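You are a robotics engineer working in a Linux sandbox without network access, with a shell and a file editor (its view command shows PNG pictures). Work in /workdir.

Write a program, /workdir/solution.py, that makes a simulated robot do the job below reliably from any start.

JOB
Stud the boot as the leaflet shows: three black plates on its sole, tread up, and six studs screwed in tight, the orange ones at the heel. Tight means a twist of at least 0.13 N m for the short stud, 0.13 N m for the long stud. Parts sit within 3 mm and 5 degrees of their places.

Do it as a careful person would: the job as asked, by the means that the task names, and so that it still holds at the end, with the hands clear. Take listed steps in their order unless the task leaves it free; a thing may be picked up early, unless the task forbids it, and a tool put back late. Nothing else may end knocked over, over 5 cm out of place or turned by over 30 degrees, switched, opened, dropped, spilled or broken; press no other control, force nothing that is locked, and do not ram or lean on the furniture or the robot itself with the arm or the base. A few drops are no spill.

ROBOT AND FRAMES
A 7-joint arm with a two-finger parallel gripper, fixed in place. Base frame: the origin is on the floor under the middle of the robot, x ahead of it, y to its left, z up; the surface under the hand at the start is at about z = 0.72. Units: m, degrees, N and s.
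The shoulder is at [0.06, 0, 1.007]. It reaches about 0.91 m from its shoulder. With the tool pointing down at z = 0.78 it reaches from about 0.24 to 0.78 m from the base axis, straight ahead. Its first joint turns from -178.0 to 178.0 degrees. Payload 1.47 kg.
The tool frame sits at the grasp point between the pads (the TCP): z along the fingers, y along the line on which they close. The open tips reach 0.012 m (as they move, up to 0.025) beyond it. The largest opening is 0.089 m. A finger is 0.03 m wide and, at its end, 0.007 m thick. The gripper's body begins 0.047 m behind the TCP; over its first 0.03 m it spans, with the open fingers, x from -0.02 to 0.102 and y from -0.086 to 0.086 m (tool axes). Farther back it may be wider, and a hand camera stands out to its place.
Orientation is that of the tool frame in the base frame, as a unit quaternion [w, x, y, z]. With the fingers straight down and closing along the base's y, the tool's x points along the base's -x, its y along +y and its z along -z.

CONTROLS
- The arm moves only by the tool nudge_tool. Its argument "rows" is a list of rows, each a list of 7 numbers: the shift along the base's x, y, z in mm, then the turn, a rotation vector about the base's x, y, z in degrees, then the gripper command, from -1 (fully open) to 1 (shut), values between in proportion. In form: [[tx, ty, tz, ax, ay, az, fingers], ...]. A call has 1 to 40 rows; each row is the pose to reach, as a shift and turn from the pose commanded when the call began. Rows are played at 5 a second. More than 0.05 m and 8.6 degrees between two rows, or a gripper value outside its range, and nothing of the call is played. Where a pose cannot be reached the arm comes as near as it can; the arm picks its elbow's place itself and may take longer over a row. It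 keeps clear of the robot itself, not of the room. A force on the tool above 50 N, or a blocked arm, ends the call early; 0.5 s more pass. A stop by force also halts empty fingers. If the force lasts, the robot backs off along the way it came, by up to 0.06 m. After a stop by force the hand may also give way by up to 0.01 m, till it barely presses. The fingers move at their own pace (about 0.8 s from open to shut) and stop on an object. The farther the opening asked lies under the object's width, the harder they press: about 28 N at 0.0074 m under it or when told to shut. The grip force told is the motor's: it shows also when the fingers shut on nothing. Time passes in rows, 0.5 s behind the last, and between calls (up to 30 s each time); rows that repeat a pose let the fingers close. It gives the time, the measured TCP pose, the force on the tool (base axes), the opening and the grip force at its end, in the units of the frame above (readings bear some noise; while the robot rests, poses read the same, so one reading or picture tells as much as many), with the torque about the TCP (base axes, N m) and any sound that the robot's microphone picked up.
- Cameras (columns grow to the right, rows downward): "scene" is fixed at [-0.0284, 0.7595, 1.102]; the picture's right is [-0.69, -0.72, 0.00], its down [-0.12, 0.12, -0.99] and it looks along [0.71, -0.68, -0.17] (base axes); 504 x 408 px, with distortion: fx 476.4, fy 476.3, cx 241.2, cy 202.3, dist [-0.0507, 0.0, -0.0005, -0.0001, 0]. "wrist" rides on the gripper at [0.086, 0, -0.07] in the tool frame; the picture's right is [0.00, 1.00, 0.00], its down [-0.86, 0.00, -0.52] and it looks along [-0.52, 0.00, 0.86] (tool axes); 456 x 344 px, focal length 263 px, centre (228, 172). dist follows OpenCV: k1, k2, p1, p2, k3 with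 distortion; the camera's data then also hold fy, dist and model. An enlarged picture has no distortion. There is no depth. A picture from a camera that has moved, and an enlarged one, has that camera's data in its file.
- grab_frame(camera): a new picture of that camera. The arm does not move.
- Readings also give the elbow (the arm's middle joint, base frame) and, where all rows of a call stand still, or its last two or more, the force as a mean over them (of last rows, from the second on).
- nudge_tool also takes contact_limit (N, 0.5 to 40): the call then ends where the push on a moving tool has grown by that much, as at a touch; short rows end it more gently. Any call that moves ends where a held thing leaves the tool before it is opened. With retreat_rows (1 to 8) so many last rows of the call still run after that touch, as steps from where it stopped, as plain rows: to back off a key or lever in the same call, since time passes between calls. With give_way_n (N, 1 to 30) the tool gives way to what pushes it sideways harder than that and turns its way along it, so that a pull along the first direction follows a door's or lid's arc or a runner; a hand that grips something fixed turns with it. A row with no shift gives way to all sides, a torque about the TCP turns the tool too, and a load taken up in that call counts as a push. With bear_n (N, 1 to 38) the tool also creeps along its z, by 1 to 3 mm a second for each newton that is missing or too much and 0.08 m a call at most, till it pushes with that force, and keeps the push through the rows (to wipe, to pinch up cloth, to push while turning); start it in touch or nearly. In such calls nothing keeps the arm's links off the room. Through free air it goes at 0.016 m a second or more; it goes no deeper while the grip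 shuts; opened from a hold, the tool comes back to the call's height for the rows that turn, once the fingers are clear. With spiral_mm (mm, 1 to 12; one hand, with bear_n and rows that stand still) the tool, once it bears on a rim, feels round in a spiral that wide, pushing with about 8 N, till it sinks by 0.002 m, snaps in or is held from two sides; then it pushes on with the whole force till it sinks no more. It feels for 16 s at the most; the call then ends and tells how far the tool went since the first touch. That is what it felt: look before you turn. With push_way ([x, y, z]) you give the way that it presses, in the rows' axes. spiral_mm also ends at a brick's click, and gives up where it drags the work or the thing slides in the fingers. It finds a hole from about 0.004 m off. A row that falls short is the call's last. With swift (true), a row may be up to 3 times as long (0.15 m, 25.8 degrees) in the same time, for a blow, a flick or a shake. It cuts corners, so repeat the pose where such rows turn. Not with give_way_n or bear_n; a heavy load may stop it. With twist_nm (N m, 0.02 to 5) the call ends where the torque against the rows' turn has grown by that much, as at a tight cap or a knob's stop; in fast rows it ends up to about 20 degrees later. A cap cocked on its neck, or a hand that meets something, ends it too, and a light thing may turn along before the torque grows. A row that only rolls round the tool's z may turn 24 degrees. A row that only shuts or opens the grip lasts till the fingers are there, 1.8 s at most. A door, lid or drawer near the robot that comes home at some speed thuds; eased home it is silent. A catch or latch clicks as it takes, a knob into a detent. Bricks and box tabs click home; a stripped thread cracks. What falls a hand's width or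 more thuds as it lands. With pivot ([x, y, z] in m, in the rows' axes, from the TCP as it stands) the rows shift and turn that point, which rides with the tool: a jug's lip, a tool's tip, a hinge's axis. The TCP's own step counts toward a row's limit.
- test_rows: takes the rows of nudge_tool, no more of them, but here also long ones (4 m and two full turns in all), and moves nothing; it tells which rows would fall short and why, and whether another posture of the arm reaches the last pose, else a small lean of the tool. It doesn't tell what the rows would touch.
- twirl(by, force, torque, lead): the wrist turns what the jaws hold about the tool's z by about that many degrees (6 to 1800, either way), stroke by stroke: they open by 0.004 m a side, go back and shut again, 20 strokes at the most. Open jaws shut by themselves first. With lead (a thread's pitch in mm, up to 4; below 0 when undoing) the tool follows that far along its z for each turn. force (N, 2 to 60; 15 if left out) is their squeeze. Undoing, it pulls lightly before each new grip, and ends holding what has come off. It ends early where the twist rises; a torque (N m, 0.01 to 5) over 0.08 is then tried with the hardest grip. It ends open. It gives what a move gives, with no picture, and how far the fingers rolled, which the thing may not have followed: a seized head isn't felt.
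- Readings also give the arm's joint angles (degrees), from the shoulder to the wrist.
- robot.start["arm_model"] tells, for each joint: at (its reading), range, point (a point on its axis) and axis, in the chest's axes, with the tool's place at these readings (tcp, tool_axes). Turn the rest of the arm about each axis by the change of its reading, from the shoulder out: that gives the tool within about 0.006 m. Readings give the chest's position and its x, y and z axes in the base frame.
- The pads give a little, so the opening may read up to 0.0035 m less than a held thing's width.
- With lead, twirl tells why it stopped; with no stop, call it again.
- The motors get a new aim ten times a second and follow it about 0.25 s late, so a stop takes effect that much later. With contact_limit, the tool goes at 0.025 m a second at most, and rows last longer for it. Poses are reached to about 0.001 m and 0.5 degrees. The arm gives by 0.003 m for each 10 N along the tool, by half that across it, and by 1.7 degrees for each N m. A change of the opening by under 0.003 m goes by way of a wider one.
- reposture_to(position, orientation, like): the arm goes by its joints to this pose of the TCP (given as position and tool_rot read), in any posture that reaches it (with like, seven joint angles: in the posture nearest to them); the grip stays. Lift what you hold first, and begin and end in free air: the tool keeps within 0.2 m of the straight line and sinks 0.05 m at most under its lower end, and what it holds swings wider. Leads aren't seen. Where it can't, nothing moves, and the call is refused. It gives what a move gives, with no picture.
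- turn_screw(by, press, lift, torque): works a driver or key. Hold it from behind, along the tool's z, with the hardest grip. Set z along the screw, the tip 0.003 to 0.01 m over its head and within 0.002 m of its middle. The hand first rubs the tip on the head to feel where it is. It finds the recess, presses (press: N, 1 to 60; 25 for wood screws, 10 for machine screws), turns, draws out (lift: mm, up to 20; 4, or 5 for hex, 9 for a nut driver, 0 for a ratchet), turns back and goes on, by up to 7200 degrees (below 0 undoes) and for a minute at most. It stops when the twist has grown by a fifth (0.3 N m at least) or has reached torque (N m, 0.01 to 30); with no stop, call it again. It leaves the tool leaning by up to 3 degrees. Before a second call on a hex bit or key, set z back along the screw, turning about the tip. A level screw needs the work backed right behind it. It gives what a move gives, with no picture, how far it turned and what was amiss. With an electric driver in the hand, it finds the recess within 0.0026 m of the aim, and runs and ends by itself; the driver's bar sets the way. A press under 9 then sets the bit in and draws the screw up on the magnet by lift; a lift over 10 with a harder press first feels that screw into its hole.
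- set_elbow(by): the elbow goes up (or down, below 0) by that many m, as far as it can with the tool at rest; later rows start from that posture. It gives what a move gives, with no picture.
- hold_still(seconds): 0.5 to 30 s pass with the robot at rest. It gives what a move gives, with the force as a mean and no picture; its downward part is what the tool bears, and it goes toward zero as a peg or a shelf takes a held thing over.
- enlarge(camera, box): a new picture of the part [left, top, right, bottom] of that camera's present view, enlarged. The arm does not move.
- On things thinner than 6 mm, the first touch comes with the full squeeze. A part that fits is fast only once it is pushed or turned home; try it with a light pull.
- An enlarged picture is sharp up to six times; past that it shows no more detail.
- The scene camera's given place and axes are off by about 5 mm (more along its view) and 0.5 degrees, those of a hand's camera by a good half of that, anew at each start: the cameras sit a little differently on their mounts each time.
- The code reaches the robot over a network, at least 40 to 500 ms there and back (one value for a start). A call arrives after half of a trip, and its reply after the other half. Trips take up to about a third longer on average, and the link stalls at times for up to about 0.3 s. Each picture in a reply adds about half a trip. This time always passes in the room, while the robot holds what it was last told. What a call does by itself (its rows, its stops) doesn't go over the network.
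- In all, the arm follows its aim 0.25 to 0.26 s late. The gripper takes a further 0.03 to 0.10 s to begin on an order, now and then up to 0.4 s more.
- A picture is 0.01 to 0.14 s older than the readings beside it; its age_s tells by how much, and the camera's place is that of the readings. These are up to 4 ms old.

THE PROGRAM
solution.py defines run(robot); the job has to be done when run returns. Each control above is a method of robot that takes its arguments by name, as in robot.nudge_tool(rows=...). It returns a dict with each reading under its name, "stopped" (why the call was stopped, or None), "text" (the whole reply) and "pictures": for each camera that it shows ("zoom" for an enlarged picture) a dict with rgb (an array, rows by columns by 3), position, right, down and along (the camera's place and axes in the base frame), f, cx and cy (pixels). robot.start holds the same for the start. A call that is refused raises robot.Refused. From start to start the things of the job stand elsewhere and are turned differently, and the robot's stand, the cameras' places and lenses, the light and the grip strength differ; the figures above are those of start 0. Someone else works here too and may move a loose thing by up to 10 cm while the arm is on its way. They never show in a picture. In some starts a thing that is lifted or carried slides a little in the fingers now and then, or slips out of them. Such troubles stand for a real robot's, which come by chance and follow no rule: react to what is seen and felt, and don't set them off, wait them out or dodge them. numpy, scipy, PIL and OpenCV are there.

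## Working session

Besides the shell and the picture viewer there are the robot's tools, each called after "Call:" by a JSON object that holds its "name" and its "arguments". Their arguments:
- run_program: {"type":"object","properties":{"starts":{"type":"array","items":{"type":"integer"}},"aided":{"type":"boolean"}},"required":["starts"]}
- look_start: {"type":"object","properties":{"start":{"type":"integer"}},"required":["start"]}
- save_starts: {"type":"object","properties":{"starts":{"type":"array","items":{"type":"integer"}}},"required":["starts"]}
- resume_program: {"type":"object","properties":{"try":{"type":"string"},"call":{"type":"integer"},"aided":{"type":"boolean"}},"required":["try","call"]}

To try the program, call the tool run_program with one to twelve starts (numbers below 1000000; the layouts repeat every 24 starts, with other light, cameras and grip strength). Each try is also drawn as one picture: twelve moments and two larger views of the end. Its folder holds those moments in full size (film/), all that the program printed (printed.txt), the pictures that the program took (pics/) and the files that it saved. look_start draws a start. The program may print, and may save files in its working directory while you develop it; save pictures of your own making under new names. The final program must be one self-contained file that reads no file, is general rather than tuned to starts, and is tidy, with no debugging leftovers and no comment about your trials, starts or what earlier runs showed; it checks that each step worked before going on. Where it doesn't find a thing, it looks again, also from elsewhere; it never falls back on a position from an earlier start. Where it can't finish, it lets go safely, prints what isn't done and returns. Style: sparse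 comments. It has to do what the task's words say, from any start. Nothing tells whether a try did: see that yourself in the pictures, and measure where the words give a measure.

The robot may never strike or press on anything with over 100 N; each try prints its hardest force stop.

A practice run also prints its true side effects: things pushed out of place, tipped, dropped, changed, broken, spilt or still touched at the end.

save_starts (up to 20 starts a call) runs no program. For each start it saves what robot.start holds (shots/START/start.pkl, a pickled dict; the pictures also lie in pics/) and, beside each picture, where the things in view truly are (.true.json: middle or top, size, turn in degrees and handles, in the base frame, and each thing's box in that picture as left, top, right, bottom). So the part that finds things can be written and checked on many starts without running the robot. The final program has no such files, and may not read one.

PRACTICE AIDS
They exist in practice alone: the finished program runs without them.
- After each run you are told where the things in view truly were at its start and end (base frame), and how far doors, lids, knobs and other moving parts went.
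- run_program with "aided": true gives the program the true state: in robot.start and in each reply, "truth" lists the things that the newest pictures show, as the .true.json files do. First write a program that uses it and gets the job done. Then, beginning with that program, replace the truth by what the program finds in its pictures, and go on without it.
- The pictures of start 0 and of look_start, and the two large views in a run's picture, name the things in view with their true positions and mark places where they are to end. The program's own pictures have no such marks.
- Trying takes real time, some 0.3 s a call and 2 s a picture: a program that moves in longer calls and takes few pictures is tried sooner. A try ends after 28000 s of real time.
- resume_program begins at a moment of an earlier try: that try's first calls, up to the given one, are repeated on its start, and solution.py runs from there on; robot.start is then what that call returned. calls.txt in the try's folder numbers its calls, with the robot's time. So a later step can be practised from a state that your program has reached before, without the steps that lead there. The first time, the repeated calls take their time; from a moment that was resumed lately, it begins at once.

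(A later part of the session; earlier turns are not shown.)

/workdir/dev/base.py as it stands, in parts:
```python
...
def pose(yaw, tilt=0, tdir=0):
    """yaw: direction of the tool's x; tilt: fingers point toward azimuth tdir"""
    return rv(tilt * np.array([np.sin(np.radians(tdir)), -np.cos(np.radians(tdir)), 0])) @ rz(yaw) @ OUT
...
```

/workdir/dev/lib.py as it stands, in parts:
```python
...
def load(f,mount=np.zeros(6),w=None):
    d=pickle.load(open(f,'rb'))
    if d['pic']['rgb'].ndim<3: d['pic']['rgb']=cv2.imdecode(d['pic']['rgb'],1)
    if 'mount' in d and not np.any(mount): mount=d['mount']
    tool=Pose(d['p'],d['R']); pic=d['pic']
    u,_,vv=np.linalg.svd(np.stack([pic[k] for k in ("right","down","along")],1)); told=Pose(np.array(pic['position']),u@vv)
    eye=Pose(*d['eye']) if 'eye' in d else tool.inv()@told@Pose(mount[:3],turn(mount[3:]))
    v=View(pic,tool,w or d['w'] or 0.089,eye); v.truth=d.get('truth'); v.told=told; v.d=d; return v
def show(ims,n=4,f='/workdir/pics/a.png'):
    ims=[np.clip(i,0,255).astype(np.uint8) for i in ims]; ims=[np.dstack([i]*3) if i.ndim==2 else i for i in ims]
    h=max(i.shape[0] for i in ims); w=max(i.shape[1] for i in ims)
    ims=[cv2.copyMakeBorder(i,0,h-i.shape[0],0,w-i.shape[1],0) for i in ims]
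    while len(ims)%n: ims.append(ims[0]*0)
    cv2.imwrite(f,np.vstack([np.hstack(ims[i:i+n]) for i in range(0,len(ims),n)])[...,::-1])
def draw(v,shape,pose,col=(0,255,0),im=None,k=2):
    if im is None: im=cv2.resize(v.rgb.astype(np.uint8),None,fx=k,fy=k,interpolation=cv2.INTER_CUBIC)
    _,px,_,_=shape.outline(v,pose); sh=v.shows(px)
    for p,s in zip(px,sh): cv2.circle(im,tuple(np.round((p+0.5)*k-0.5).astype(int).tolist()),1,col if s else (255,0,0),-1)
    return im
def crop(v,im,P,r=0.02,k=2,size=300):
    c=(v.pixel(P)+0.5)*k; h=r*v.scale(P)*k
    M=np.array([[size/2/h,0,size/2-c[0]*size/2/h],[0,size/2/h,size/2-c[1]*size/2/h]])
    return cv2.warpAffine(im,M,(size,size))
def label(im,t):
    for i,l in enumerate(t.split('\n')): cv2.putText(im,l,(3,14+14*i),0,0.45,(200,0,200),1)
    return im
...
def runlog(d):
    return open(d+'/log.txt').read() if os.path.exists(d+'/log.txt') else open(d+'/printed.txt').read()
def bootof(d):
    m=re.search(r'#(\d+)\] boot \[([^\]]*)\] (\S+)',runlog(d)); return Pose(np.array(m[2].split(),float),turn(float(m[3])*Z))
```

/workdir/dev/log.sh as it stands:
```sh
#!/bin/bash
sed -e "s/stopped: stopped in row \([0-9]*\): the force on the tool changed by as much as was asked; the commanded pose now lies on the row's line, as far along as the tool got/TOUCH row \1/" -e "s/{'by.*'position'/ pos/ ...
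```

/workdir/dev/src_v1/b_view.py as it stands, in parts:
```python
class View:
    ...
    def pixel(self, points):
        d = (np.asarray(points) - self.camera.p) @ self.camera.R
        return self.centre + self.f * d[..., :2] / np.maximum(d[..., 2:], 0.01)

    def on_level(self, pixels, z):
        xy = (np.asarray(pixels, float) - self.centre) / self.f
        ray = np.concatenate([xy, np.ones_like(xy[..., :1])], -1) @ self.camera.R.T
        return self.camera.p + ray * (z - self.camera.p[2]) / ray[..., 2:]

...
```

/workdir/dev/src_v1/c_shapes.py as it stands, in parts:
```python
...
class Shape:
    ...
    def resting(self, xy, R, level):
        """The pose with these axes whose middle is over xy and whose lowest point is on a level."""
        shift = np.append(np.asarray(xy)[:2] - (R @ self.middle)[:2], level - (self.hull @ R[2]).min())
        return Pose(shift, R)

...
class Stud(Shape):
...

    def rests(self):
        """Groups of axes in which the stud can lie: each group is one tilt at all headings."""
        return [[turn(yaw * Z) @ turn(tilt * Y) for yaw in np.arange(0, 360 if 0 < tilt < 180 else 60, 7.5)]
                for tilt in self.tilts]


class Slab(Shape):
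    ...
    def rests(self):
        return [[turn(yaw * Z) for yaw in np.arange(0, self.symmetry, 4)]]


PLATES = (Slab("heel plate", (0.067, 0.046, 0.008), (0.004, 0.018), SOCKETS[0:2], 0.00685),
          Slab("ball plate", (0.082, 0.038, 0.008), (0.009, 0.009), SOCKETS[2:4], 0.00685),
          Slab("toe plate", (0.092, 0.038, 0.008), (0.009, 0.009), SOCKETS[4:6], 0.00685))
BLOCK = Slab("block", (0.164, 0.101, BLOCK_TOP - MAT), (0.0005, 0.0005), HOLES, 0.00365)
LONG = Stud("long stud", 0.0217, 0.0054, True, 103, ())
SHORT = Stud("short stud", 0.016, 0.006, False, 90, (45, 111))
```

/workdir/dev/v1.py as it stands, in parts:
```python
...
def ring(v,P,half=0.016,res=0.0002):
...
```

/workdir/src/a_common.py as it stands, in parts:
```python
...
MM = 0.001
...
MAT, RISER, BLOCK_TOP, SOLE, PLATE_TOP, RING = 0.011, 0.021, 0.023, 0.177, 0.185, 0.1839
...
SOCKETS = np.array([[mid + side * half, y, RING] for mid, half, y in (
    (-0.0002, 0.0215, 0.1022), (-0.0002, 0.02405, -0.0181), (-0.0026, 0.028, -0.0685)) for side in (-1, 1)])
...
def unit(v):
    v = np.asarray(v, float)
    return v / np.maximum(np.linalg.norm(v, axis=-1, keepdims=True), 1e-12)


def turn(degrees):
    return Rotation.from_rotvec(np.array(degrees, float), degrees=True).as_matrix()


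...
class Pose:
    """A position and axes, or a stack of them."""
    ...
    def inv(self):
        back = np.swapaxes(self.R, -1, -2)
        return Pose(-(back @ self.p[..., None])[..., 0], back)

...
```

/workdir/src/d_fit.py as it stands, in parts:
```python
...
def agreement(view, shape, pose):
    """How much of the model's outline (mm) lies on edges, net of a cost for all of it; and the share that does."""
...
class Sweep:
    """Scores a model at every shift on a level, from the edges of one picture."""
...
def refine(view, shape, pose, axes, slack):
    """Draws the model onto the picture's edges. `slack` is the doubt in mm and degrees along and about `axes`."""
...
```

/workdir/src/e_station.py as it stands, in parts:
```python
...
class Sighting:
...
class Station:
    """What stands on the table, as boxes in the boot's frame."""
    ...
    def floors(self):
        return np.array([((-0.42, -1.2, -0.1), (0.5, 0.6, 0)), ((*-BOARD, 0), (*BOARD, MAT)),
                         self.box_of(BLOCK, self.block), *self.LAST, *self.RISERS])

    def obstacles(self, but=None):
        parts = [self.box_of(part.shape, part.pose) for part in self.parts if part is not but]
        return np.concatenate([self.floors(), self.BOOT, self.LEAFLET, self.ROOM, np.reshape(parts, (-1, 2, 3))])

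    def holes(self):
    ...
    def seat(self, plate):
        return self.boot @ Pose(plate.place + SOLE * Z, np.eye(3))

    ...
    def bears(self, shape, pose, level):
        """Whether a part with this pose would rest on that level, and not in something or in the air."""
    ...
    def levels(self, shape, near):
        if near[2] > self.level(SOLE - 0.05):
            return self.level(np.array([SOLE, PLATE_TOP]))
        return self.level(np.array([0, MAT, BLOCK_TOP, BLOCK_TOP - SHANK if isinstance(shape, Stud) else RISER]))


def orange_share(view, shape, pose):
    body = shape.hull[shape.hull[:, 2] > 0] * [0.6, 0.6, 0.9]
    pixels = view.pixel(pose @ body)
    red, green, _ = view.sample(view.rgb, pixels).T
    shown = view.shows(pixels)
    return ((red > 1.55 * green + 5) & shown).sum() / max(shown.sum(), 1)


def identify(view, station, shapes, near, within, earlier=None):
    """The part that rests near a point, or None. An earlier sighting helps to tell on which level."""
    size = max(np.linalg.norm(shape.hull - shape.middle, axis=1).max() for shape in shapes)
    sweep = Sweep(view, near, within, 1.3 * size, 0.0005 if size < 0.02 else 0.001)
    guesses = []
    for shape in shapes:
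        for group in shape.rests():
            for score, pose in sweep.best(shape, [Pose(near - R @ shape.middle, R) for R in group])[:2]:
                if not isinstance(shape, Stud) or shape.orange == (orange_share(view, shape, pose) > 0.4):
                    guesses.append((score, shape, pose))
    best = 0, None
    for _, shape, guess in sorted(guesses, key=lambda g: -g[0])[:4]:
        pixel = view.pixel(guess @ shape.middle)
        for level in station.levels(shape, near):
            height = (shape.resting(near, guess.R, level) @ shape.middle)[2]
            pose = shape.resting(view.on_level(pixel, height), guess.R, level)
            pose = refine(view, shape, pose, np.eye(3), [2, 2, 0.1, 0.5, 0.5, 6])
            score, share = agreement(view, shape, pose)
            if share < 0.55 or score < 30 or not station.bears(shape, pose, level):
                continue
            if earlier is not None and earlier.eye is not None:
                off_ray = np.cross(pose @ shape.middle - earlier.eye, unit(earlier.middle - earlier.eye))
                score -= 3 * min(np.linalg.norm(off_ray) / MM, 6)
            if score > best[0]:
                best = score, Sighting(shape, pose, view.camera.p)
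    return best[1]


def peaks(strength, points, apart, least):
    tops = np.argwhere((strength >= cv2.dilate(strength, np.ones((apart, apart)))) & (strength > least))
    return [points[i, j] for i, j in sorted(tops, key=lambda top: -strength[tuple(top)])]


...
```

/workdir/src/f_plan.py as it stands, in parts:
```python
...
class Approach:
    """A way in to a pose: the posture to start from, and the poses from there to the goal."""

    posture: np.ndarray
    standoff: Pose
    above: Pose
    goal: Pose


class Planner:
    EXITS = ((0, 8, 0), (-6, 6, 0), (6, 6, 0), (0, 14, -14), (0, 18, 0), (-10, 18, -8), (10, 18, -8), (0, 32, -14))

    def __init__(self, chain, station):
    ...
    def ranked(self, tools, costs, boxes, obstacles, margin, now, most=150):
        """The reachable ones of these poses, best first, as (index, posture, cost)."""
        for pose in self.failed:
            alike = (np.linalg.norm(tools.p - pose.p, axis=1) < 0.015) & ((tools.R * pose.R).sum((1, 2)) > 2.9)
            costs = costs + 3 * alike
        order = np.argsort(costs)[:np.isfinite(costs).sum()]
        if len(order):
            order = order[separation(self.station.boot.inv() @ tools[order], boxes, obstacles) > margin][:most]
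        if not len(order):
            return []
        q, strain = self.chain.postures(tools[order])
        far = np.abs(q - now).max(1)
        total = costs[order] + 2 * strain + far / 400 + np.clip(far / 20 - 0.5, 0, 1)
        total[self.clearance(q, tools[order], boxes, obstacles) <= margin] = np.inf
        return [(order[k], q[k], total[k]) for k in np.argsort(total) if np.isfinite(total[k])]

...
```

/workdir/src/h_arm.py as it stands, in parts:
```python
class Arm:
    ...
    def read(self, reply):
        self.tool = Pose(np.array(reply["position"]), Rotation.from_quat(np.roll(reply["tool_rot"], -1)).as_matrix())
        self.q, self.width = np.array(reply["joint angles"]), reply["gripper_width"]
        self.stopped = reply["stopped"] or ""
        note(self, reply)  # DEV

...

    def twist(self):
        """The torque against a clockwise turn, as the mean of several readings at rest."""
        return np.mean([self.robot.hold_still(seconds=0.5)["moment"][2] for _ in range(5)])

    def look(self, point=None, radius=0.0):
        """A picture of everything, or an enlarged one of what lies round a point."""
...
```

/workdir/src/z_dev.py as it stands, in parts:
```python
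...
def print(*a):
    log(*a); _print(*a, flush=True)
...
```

```bash
cd /workdir && cp -r src dev/src_v2
python3 - <<'E'
def sub(p,a,b):
    s=open(p).read(); assert s.count(a)==1,(p,a,s.count(a)); open(p,'w').write(s.replace(a,b))
sub('src/h_arm.py','''    def twist(self):
        """The torque against a clockwise turn, as the mean of several readings at rest."""
        return np.mean([self.robot.hold_still(seconds=0.5)["moment"][2] for _ in range(5)])

''','')
sub('src/h_arm.py','''        self.stopped = reply["stopped"] or ""''','''        self.twist, self.stopped = reply["moment"][2], reply["stopped"] or ""''')
sub('src/e_station.py','''    LAST = ''','''    RINGS = SOCKETS[:, None] + np.array([(-0.006, -0.006, SOLE - RING), (0.006, 0.006, 0)])
    LAST = ''')
sub('src/e_station.py','''        return np.concatenate([self.floors(), self.BOOT, self.LEAFLET, self.ROOM, np.reshape(parts, (-1, 2, 3))])
''','''        fixed = self.floors(), self.BOOT, self.RINGS, self.LEAFLET, self.ROOM
        return np.concatenate([*fixed, np.reshape(parts, (-1, 2, 3))])

    def follow(self, block):
        """The block is fixed to the board, so everything on the board has moved as the block has."""
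        motion = block @ self.block.inv()
        self.boot, self.block = motion @ self.boot, block
        for part in self.parts:
            part.pose = motion @ part.pose
''')
sub('src/f_plan.py','''    goal: Pose

''','''    goal: Pose

    def shifted(self, by):
        return Approach(self.posture, *(pose.shifted(by) for pose in (self.standoff, self.above, self.goal)))

''')
E
bash dev/log.sh runs/015_start45 | grep -B9 -A12 "did not close" | cut -c1-150
```

```text
[ 965 #61] settle [ 0.5 -0.1 -0.2] 0.16
[ 977 #61] stopped: the twist at the wrist rose to the torque asked for [-0.8, 0.0, 0.1]
[ 977 #61] twirl 600 [2.0, 2, [0.6293, 0.002, 0.9349], [-0.02, 0.0, 0.04], 0.0261]
[ 977 #62] stud [0. 0.1 0. ] [69.01 0.73]
[ 981 #62] grasp short stud t0 [-156.8 -239.4 11. ] cost 7.5 w17 play 4.5 slant -5 lean 5 z -0.0 [-30. 12. 0. 131. -5. 40. -37.]
[ 991 #63] inspect [-156.8 -239.4 11. ] ('short stud', 0, [-157.6, -239. , 11. ]), 43)
[ 991 #63] grasp short stud t0 [-157.6 -239. 11. ] cost 6.4 w17 play 4.5 slant -5 lean 5 z -0.0 [-30. 12. 0. 132. -5. 40. -38.]
[ 1000 #63] settle [ 0.1 -0.5 -0.3] 0.15
[ 1003 #63] at grasp [ 0.7 0.2 -0.3] width 0.0
[ 1005 #63] Trouble: the fingers did not close on the short stud
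[ 1008 #63] grasp short stud t0 [ 18.5 -301.5 22. ] cost 7.7 w20 play 4.5 slant 0 lean 0 z 0.0 [ -27. 42. 0. 82. 0. 56. -127.]
[ 1016 #64] inspect [ 18.5 -301.5 22. ] ('short stud', 0, [ 18. , -301.2, 22. ]), 40)
[ 1016 #64] grasp short stud t0 [ 18. -301.2 22. ] cost 7.5 w20 play 4.5 slant 0 lean 0 z 0.0 [ -28. 42. 0. 82. 0. 56. -127.]
[ 1027 #64] settle [-0.7 0.5 0.4] 0.04
[ 1030 #64] at grasp [-0.8 0.2 0.4] width 0.0195
[ 1033 #65] in hand [-0.3 -0.1 0. ] [ 0.5 0. -0.5] [70.2 0.77] 0.0195
[ 1033 #65] carry stand_in_hole [ 15.7 -284.8 48.5] 0 [ -25. 39. 0. 89. -0. 52. -130.]
[ 1040 #66] in hand [ 0. -0. 0.] [ 0. -0. 0.1] [70.13 0.77] 0.0195
[ 1040 #66] carry stand_in_hole [ -46.3 -284.9 48.6] 0 [ -28. 29. 0. 105. 0. 46. -133.]
[ 1045 #67] in hand [-0. -0. 0.] [-0. 0. 0.1] [72.16 0.78] 0.0195
[ 1045 #67] carry stand_in_hole [ -46.3 -222.8 48.6] 0 [ -22. 23. -0. 115. -0. 42. -127.]
[ 1051 #68] in hand [ 0. -0. 0.] [ 0.1 0. -0. ] [71.9 0.78] 0.0195
```

```bash
cd /workdir && bash dev/log.sh runs/015_start45 | sed -n '/^\[ 105[0-9] /,/^\[ 1[3-4][0-9][0-9] /p' | grep -E "inspect|grasp|carry" | cut -c1-130 | head -32; cat > /tmp/a.py <<'E'
exec(open('/workdir/dev/lib.py').read())
d='runs/015_start45'; boot=bootof(d); ims=[]
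for n in (62,63,64):
    v=load(f'{d}/v{n:03d}.pkl'); print(n,[(t['centre'],t['tilt']) for t in v.truth if t['name']=='short stud']); ims.append(v.rgb)
show(ims,3)
E
python3 /tmp/a.py
```

```text
[ 1051 #68] carry stand_in_hole [ -46.3 -222.8 48.6] 0 [ -22. 23. -0. 115. -0. 42. -127.]
[ 1077 #69] inspect [ -50.4 -211.1 28.5] ('short stud', 0, [ -50.5, -211. , 28. ]), 47)
[ 1077 #69] grasp short stud t0 [ -50.5 -211. 28. ] cost 1.6 w17 play 4.5 slant 0 lean 0 z 1.0 [-23. 23. -0. 113. 0. 44. -41.]
[ 1088 #70] inspect [ -50.5 -211. 28. ] ('short stud', 0, [ -50.6, -211.1, 28. ]), 48)
[ 1088 #70] grasp short stud t0 [ -50.6 -211.1 28. ] cost 0.4 w17 play 4.5 slant 0 lean 0 z 1.0 [-23. 23. -0. 113. 0. 44. -41.]
[ 1103 #70] at grasp [1.1 0. 0.5] width 0.017
[ 1106 #71] carry screw [-29.8 -68.6 217.5] 0 [ -5. 9. 0. 106. 0. 65. -1.]
[ 1113 #72] carry screw [-29.8 -68.6 217.5] 0 [ -5. 9. 0. 106. 0. 65. -1.]
[ 1280 #78] inspect [ 84.8 208.1 19. ] None
[ 1280 #79] inspect [ 84.8 238.1 19. ] None
[ 1280 #80] inspect [ 70.8 -59.9 19. ] None
[ 1280 #81] inspect [ 64.8 -121.9 19. ] None
[ 1280 #82] inspect [ 64.8 116.1 19. ] None
[ 1280 #83] inspect [ 74.8 -213.9 19. ] None
[ 1280 #84] inspect [ 82.8 258.1 19. ] None
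[ 1280 #85] inspect [ 72.8 -275.9 19. ] None
[ 1280 #86] inspect [ 10.8 -275.9 19. ] None
[ 1280 #87] inspect [ 96.8 -287.9 19. ] None
[ 1280 #88] inspect [ 66.8 -91.9 19. ] None
[ 1280 #89] inspect [ 94.8 -191.9 19. ] None
[ 1306 #91] inspect [-191.7 -196.5 19. ] ('short stud', 90, [-194.8, -193.6, 8.5]), -54)
62 [([0.448, -0.219, 0.731], 0), ([0.581, 0.002, 0.911], 0), ([0.623, -0.281, 0.742], 0), ([0.629, 0.002, 0.911], 0)]
63 [([0.448, -0.219, 0.731], 0), ([0.581, 0.002, 0.911], 0), ([0.623, -0.281, 0.742], 0), ([0.629, 0.002, 0.911], 0)]
64 [([0.41, -0.173, 0.728], 90), ([0.581, 0.002, 0.911], 0), ([0.623, -0.281, 0.742], 0), ([0.629, 0.002, 0.911], 0)]
```

View /workdir/pics/a.png

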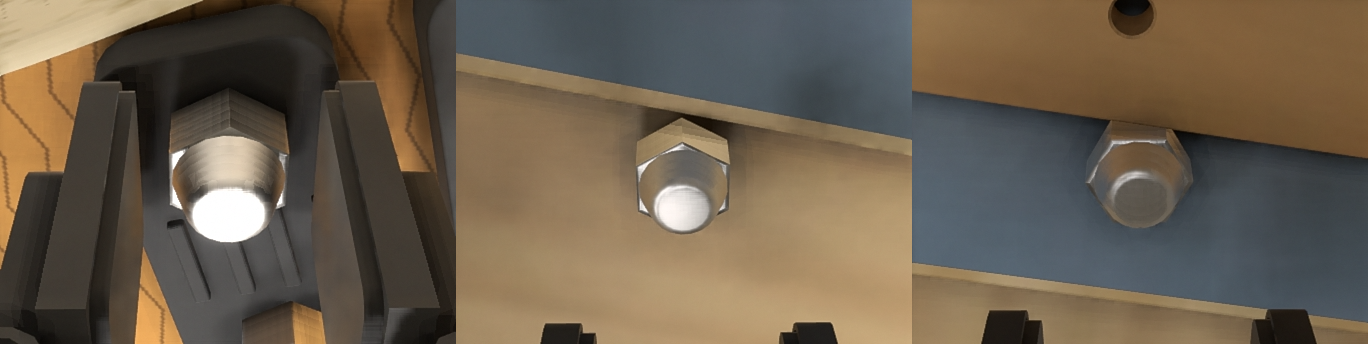

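```bash
cd /workdir && python3 - <<'E'
def sub(p,a,b):
    s=open(p).read(); assert s.count(a)==1,(p,a,s.count(a)); open(p,'w').write(s.replace(a,b))
sub('src/f_plan.py','np.clip(far / 20 - 0.5, 0, 1)','np.clip(far / 3 - 1.5, 0, 1)')
sub('src/c_shapes.py','''    def rests(self):
        """Groups of axes in which the stud can lie: each group is one tilt at all headings."""
        return [[turn(yaw * Z) @ turn(tilt * Y) for yaw in np.arange(0, 360 if 0 < tilt < 180 else 60, 7.5)]
                for tilt in self.tilts]
''','''    def rests(self, propped):
        """Groups of axes in which the stud can lie, freely or propped: each group is one tilt at all headings."""
        return [[turn(yaw * Z) @ turn(tilt * Y) for yaw in np.arange(0, 360 if 0 < tilt < 180 else 60, 7.5)]
                for tilt in (range(15, 180, 15) if propped else self.tilts)]
''')
sub('src/c_shapes.py','''    def rests(self):
        return [[turn(yaw * Z) for yaw in np.arange(0, self.symmetry, 4)]]
''','''    def rests(self, propped):
        tilts = [tilt * axis for tilt in (-36, -18, 18, 36) for axis in (X, Y)] if propped else [0 * X]
        return [[turn(yaw * Z) @ turn(tilt) for yaw in np.arange(0, self.symmetry, 4)] for tilt in tilts]
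''')
sub('src/c_shapes.py','''True, 103, ())''','''True, 103, (45,))''')
s=open('src/e_station.py').read(); i=s.index('def identify'); j=s.index('def peaks')
s=s[:i]+'''def match_resting(view, station, shapes, sweep, earlier, propped):
    """The part that fits the picture best, lying freely or propped on something: score, share and sighting."""
    near, guesses, best = sweep.middle, [], (0, 0, None)
    for shape in shapes:
        for group in shape.rests(propped):
            for score, pose in sweep.best(shape, [Pose(near - R @ shape.middle, R) for R in group])[:2]:
                if not isinstance(shape, Stud) or shape.orange == (orange_share(view, shape, pose) > 0.4):
                    guesses.append((score, shape, pose))
    for _, shape, guess in sorted(guesses, key=lambda g: -g[0])[:6 if propped else 4]:
        for level in station.levels(shape, near):
            pose = guess
            for tilt_slack in (6, 6, 2) if propped else (0.5,):
                height = (shape.resting(near, pose.R, level) @ shape.middle)[2]
                pose = shape.resting(view.on_level(view.pixel(pose @ shape.middle), height), pose.R, level)
                pose = refine(view, shape, pose, np.eye(3), [2, 2, 0.1, tilt_slack, tilt_slack, 6])
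            score, share = agreement(view, shape, pose)
            if share < (0.6 if propped else 0.55) or score < 30 or not station.bears(shape, pose, level):
                continue
            if earlier is not None and earlier.eye is not None:
                off_ray = np.cross(pose @ shape.middle - earlier.eye, unit(earlier.middle - earlier.eye))
                score -= 3 * min(np.linalg.norm(off_ray) / MM, 6)
            if score > best[0]:
                best = score, share, Sighting(shape, pose, view.camera.p)
    return best


def identify(view, station, shapes, near, within, earlier=None):
    """The part that rests near a point, or None. An earlier sighting helps to tell on which level."""
    size = max(np.linalg.norm(shape.hull - shape.middle, axis=1).max() for shape in shapes)
    sweep = Sweep(view, near, within, 1.3 * size, 0.0005 if size < 0.02 else 0.001)
    score, share, seen = match_resting(view, station, shapes, sweep, earlier, False)
    if share < 0.7:
        better, _, propped = match_resting(view, station, shapes, sweep, earlier, True)
        if better > 1.15 * score + 4:
            return propped
    return seen


'''+s[j:]
open('src/e_station.py','w').write(s)
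E
cat > dev/t10.py <<'E'
exec(open('/workdir/dev/lib.py').read())
# python t10.py kind(stud|plate) mode(found|none) stride runs...
kind,mode,stride=sys.argv[1:4]; k=0; ims=[]; rows=[]
for d in sys.argv[4:]:
    boot=bootof(d); st=Station(boot); seen=set()
    for n,near,res in re.findall(r'#(\d+)\]\s+inspect \[([^\]]*)\] (.*)',runlog(d)):
        near=np.array(near.split(),float)
        if (res=='None')!=(mode=='none'): continue
        if mode=='none':
            if near[2]!={'stud':19,'plate':25}[kind] or tuple((near/15).round()) in seen: continue
            seen.add(tuple((near/15).round()))
        elif kind not in res: continue
        k+=1
        if k%int(stride): continue
        v=load(f'{d}/v{int(n):03d}.pkl'); P=boot@(near*MM); shapes=(LONG,SHORT) if kind=='stud' else PLATES
        t0=time.time(); size=max(np.linalg.norm(s.hull-s.middle,axis=1).max() for s in shapes)
        sw=Sweep(v,P,0.018 if kind=='stud' else 0.025,1.3*size,0.0005 if size<0.02 else 0.001)
        a=match_resting(v,st,shapes,sw,None,False); b=match_resting(v,st,shapes,sw,None,True)
        T=[(np.linalg.norm(np.array(t['centre'])-P),t['name'],t['tilt']) for t in v.truth or [] if t['name'].endswith(kind)]
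        T=min(T) if T else (9,'',0); f=lambda r:f"{r[0]:.0f} {r[1]:.2f} {r[2].shape.name[:5]} t{r[2].tilt:.0f}" if r[2] else '-'
        wins=b[0]>1.15*a[0]+4; rows.append((a[0],a[1],b[0],b[1]))
        if (wins or (mode=='none' and (a[2] or T[0]<0.02))):
            print(d[5:],n,near,'|',f(a),'|',f(b),'| true',f'{T[0]/MM:.0f}mm',T[1:],f'{time.time()-t0:.1f}s',flush=True)
            r=b if wins else a
            if r[2]: ims.append(label(crop(v,draw(v,r[2].shape,r[2].pose),r[2].middle,size*1.4,2,200),f'{d[-2:]} {n}'))
rows=np.array(rows); print(len(rows),'share pct',np.percentile(rows[:,1],[0,5,25,50,100]).round(2),'ratio',np.percentile(rows[:,2]/(rows[:,0]+1e-9),[50,90,100]).round(2) if mode!='none' else '')
if ims: show(ims[:28],7,f'/workdir/pics/{kind}_{mode}.png')
E
export OMP_NUM_THREADS=1 OPENBLAS_NUM_THREADS=1; (timeout 550 python3 dev/t10.py stud none 1 runs/014_start29 runs/015_start45 runs/015_start42 > /tmp/o1 2>&1 & timeout 550 python3 dev/t10.py stud found 5 runs/01[45]_start* > /tmp/o2 2>&1; wait); cat /tmp/o1 /tmp/o2
```

```text
014_start29 48 [-201.6  238.5   19. ] | 72 0.73 long  t45 | 76 0.74 long  t41 | true 8mm ('long stud', 45) 4.9s
014_start29 72 [-206.2  240.2   19. ] | 62 0.67 long  t45 | 65 0.69 long  t38 | true 7mm ('long stud', 45) 7.0s
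67 share pct [0.   0.   0.   0.   0.73] ratio 
014_start28 85 [-204.5 -324.    19. ] | 56 0.60 long  t103 | 79 0.78 long  t89 | true 14mm ('long stud', 90) 7.5s
95 share pct [0.   0.65 0.72 0.75 0.87] ratio [0.98 1.05 1.41]
```

```bash
cd /workdir && export OMP_NUM_THREADS=1 OPENBLAS_NUM_THREADS=1; (timeout 550 python3 dev/t10.py plate none 2 runs/015_start3[79] runs/015_start44 > /tmp/o1 2>&1 & timeout 550 python3 dev/t10.py plate found 5 runs/01[45]_start* > /tmp/o2 2>&1; wait); cat /tmp/o1 /tmp/o2; cat > /tmp/a.py <<'E'
exec(open('/workdir/dev/lib.py').read())
st=Station(Pose(np.array([0.6051,0.1203,0.7202]),np.eye(3))); ims=[]
for n in (44,45):
    v=load(f'runs/012_start8/v0{n}.pkl'); T=[t for t in v.truth if t['name']=='toe plate']; print(T)
    t0=time.time(); s=identify(v,st,[PLATES[2]],st.seat(PLATES[2])@PLATES[2].middle,0.03); print(s and (s.middle,s.tilt,agreement(v,s.shape,s.pose)),time.time()-t0)
    ims.append(draw(v,s.shape,s.pose,k=1) if s else v.rgb)
show(ims,2)
E
python3 /tmp/a.py
```

```text
015_start37 16 [-73.6  26.1  25. ] | - | 71 0.66 toe p t25 | true 214mm ('toe plate', 0) 5.4s
30 share pct [0. 0. 0. 0. 0.] ratio 
32 share pct [0.82 0.84 0.88 0.93 0.95] ratio [0.54 0.87 1.13]
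[{'name': 'toe plate', 'centre': [0.603, 0.059, 0.908], 'size': [0.038, 0.092, 0.01], 'yaw': -91.0, 'tilt': 20, 'foot_top_z': [0.897, 0.92]}]
(array([0.6025, 0.0589, 0.9092]), 0.45880125486922085, (194.09520135177752, 0.7036833629373587)) 0.42679691314697266
[{'name': 'toe plate', 'centre': [0.603, 0.059, 0.908], 'size': [0.038, 0.092, 0.01], 'yaw': -91.0, 'tilt': 20, 'foot_top_z': [0.897, 0.92]}]
(array([0.6023, 0.0583, 0.9069]), 17.946064790343893, (213.1476304111467, 0.7659914570865528)) 2.5665907859802246
```

```bash
cd /workdir; ls -la src dev; wc -l src/*
```

```text
dev:
total 144
drwxr-xr-x 4 agent agent 4096 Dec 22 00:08 .
drwxr-xr-x 8 agent agent 4096 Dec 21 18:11 ..
-rw-r--r-- 1 agent agent 7291 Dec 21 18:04 base.py
-rw-r--r-- 1 agent agent  460 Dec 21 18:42 build.py
-rw-r--r-- 1 agent agent 1082 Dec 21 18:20 cal.pkl
-rw-r--r-- 1 agent agent 1123 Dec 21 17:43 e1.py
-rw-r--r-- 1 agent agent 2026 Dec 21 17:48 e2.py
-rw-r--r-- 1 agent agent 1765 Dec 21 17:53 e3.py
-rw-r--r-- 1 agent agent 1550 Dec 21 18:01 e4.py
-rw-r--r-- 1 agent agent 1488 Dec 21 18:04 e5.py
-rw-r--r-- 1 agent agent 1841 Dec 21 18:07 e6.py
-rw-r--r-- 1 agent agent  176 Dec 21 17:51 fix0.npy
-rw-r--r-- 1 agent agent  621 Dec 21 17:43 grid.py
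-rw-r--r-- 1 agent agent 1025 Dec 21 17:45 kin.py
-rw-r--r-- 1 agent agent 2160 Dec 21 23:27 lib.py
-rwxr-xr-x 1 agent agent  375 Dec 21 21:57 log.sh
drwxr-xr-x 2 agent agent 4096 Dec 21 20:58 src_v1
drwxr-xr-x 2 agent agent 4096 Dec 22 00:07 src_v2
-rw-r--r-- 1 agent agent  661 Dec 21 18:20 t1.py
-rw-r--r-- 1 agent agent 1966 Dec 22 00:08 t10.py
-rw-r--r-- 1 agent agent 1278 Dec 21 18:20 t2.py
-rw-r--r-- 1 agent agent  232 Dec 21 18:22 t3.py
-rw-r--r-- 1 agent agent 1306 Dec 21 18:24 t4.py
-rw-r--r-- 1 agent agent 1256 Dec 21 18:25 t5.py
-rw-r--r-- 1 agent agent 2515 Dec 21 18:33 t6.py
-rw-r--r-- 1 agent agent  844 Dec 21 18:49 t7.py
-rw-r--r-- 1 agent agent  858 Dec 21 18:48 t8.py
-rw-r--r-- 1 agent agent 1294 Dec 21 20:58 t9.py
-rw-r--r-- 1 agent agent 1875 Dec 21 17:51 v1.py
-rw-r--r-- 1 agent agent  706 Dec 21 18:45 x1.py
-rw-r--r-- 1 agent agent 4463 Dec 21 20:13 x2.py
-rw-r--r-- 1 agent agent  682 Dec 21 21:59 x3.py
-rw-r--r-- 1 agent agent 1775 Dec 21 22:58 x4.py
-rw-r--r-- 1 agent agent 2416 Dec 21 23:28 x5.py

src:
total 112
drwxr-xr-x 2 agent agent  4096 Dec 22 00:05 .
drwxr-xr-x 8 agent agent  4096 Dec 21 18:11 ..
-rw-r--r-- 1 agent agent  4513 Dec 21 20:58 a_common.py
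-rw-r--r-- 1 agent agent  7750 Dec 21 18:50 b_view.py
-rw-r--r-- 1 agent agent  6955 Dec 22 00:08 c_shapes.py
-rw-r--r-- 1 agent agent  5580 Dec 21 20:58 d_fit.py
-rw-r--r-- 1 agent agent  8224 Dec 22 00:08 e_station.py
-rw-r--r-- 1 agent agent  8790 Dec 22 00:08 f_plan.py
-rw-r--r-- 1 agent agent  9796 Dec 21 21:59 g_grips.py
-rw-r--r-- 1 agent agent  4873 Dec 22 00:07 h_arm.py
-rw-r--r-- 1 agent agent 20552 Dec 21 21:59 i_job.py
-rw-r--r-- 1 agent agent  1421 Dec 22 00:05 z_dev.py
  133 src/a_common.py
  155 src/b_view.py
  130 src/c_shapes.py
   99 src/d_fit.py
  168 src/e_station.py
  162 src/f_plan.py
  188 src/g_grips.py
   95 src/h_arm.py
  430 src/i_job.py
   21 src/z_dev.py
 1581 total
```

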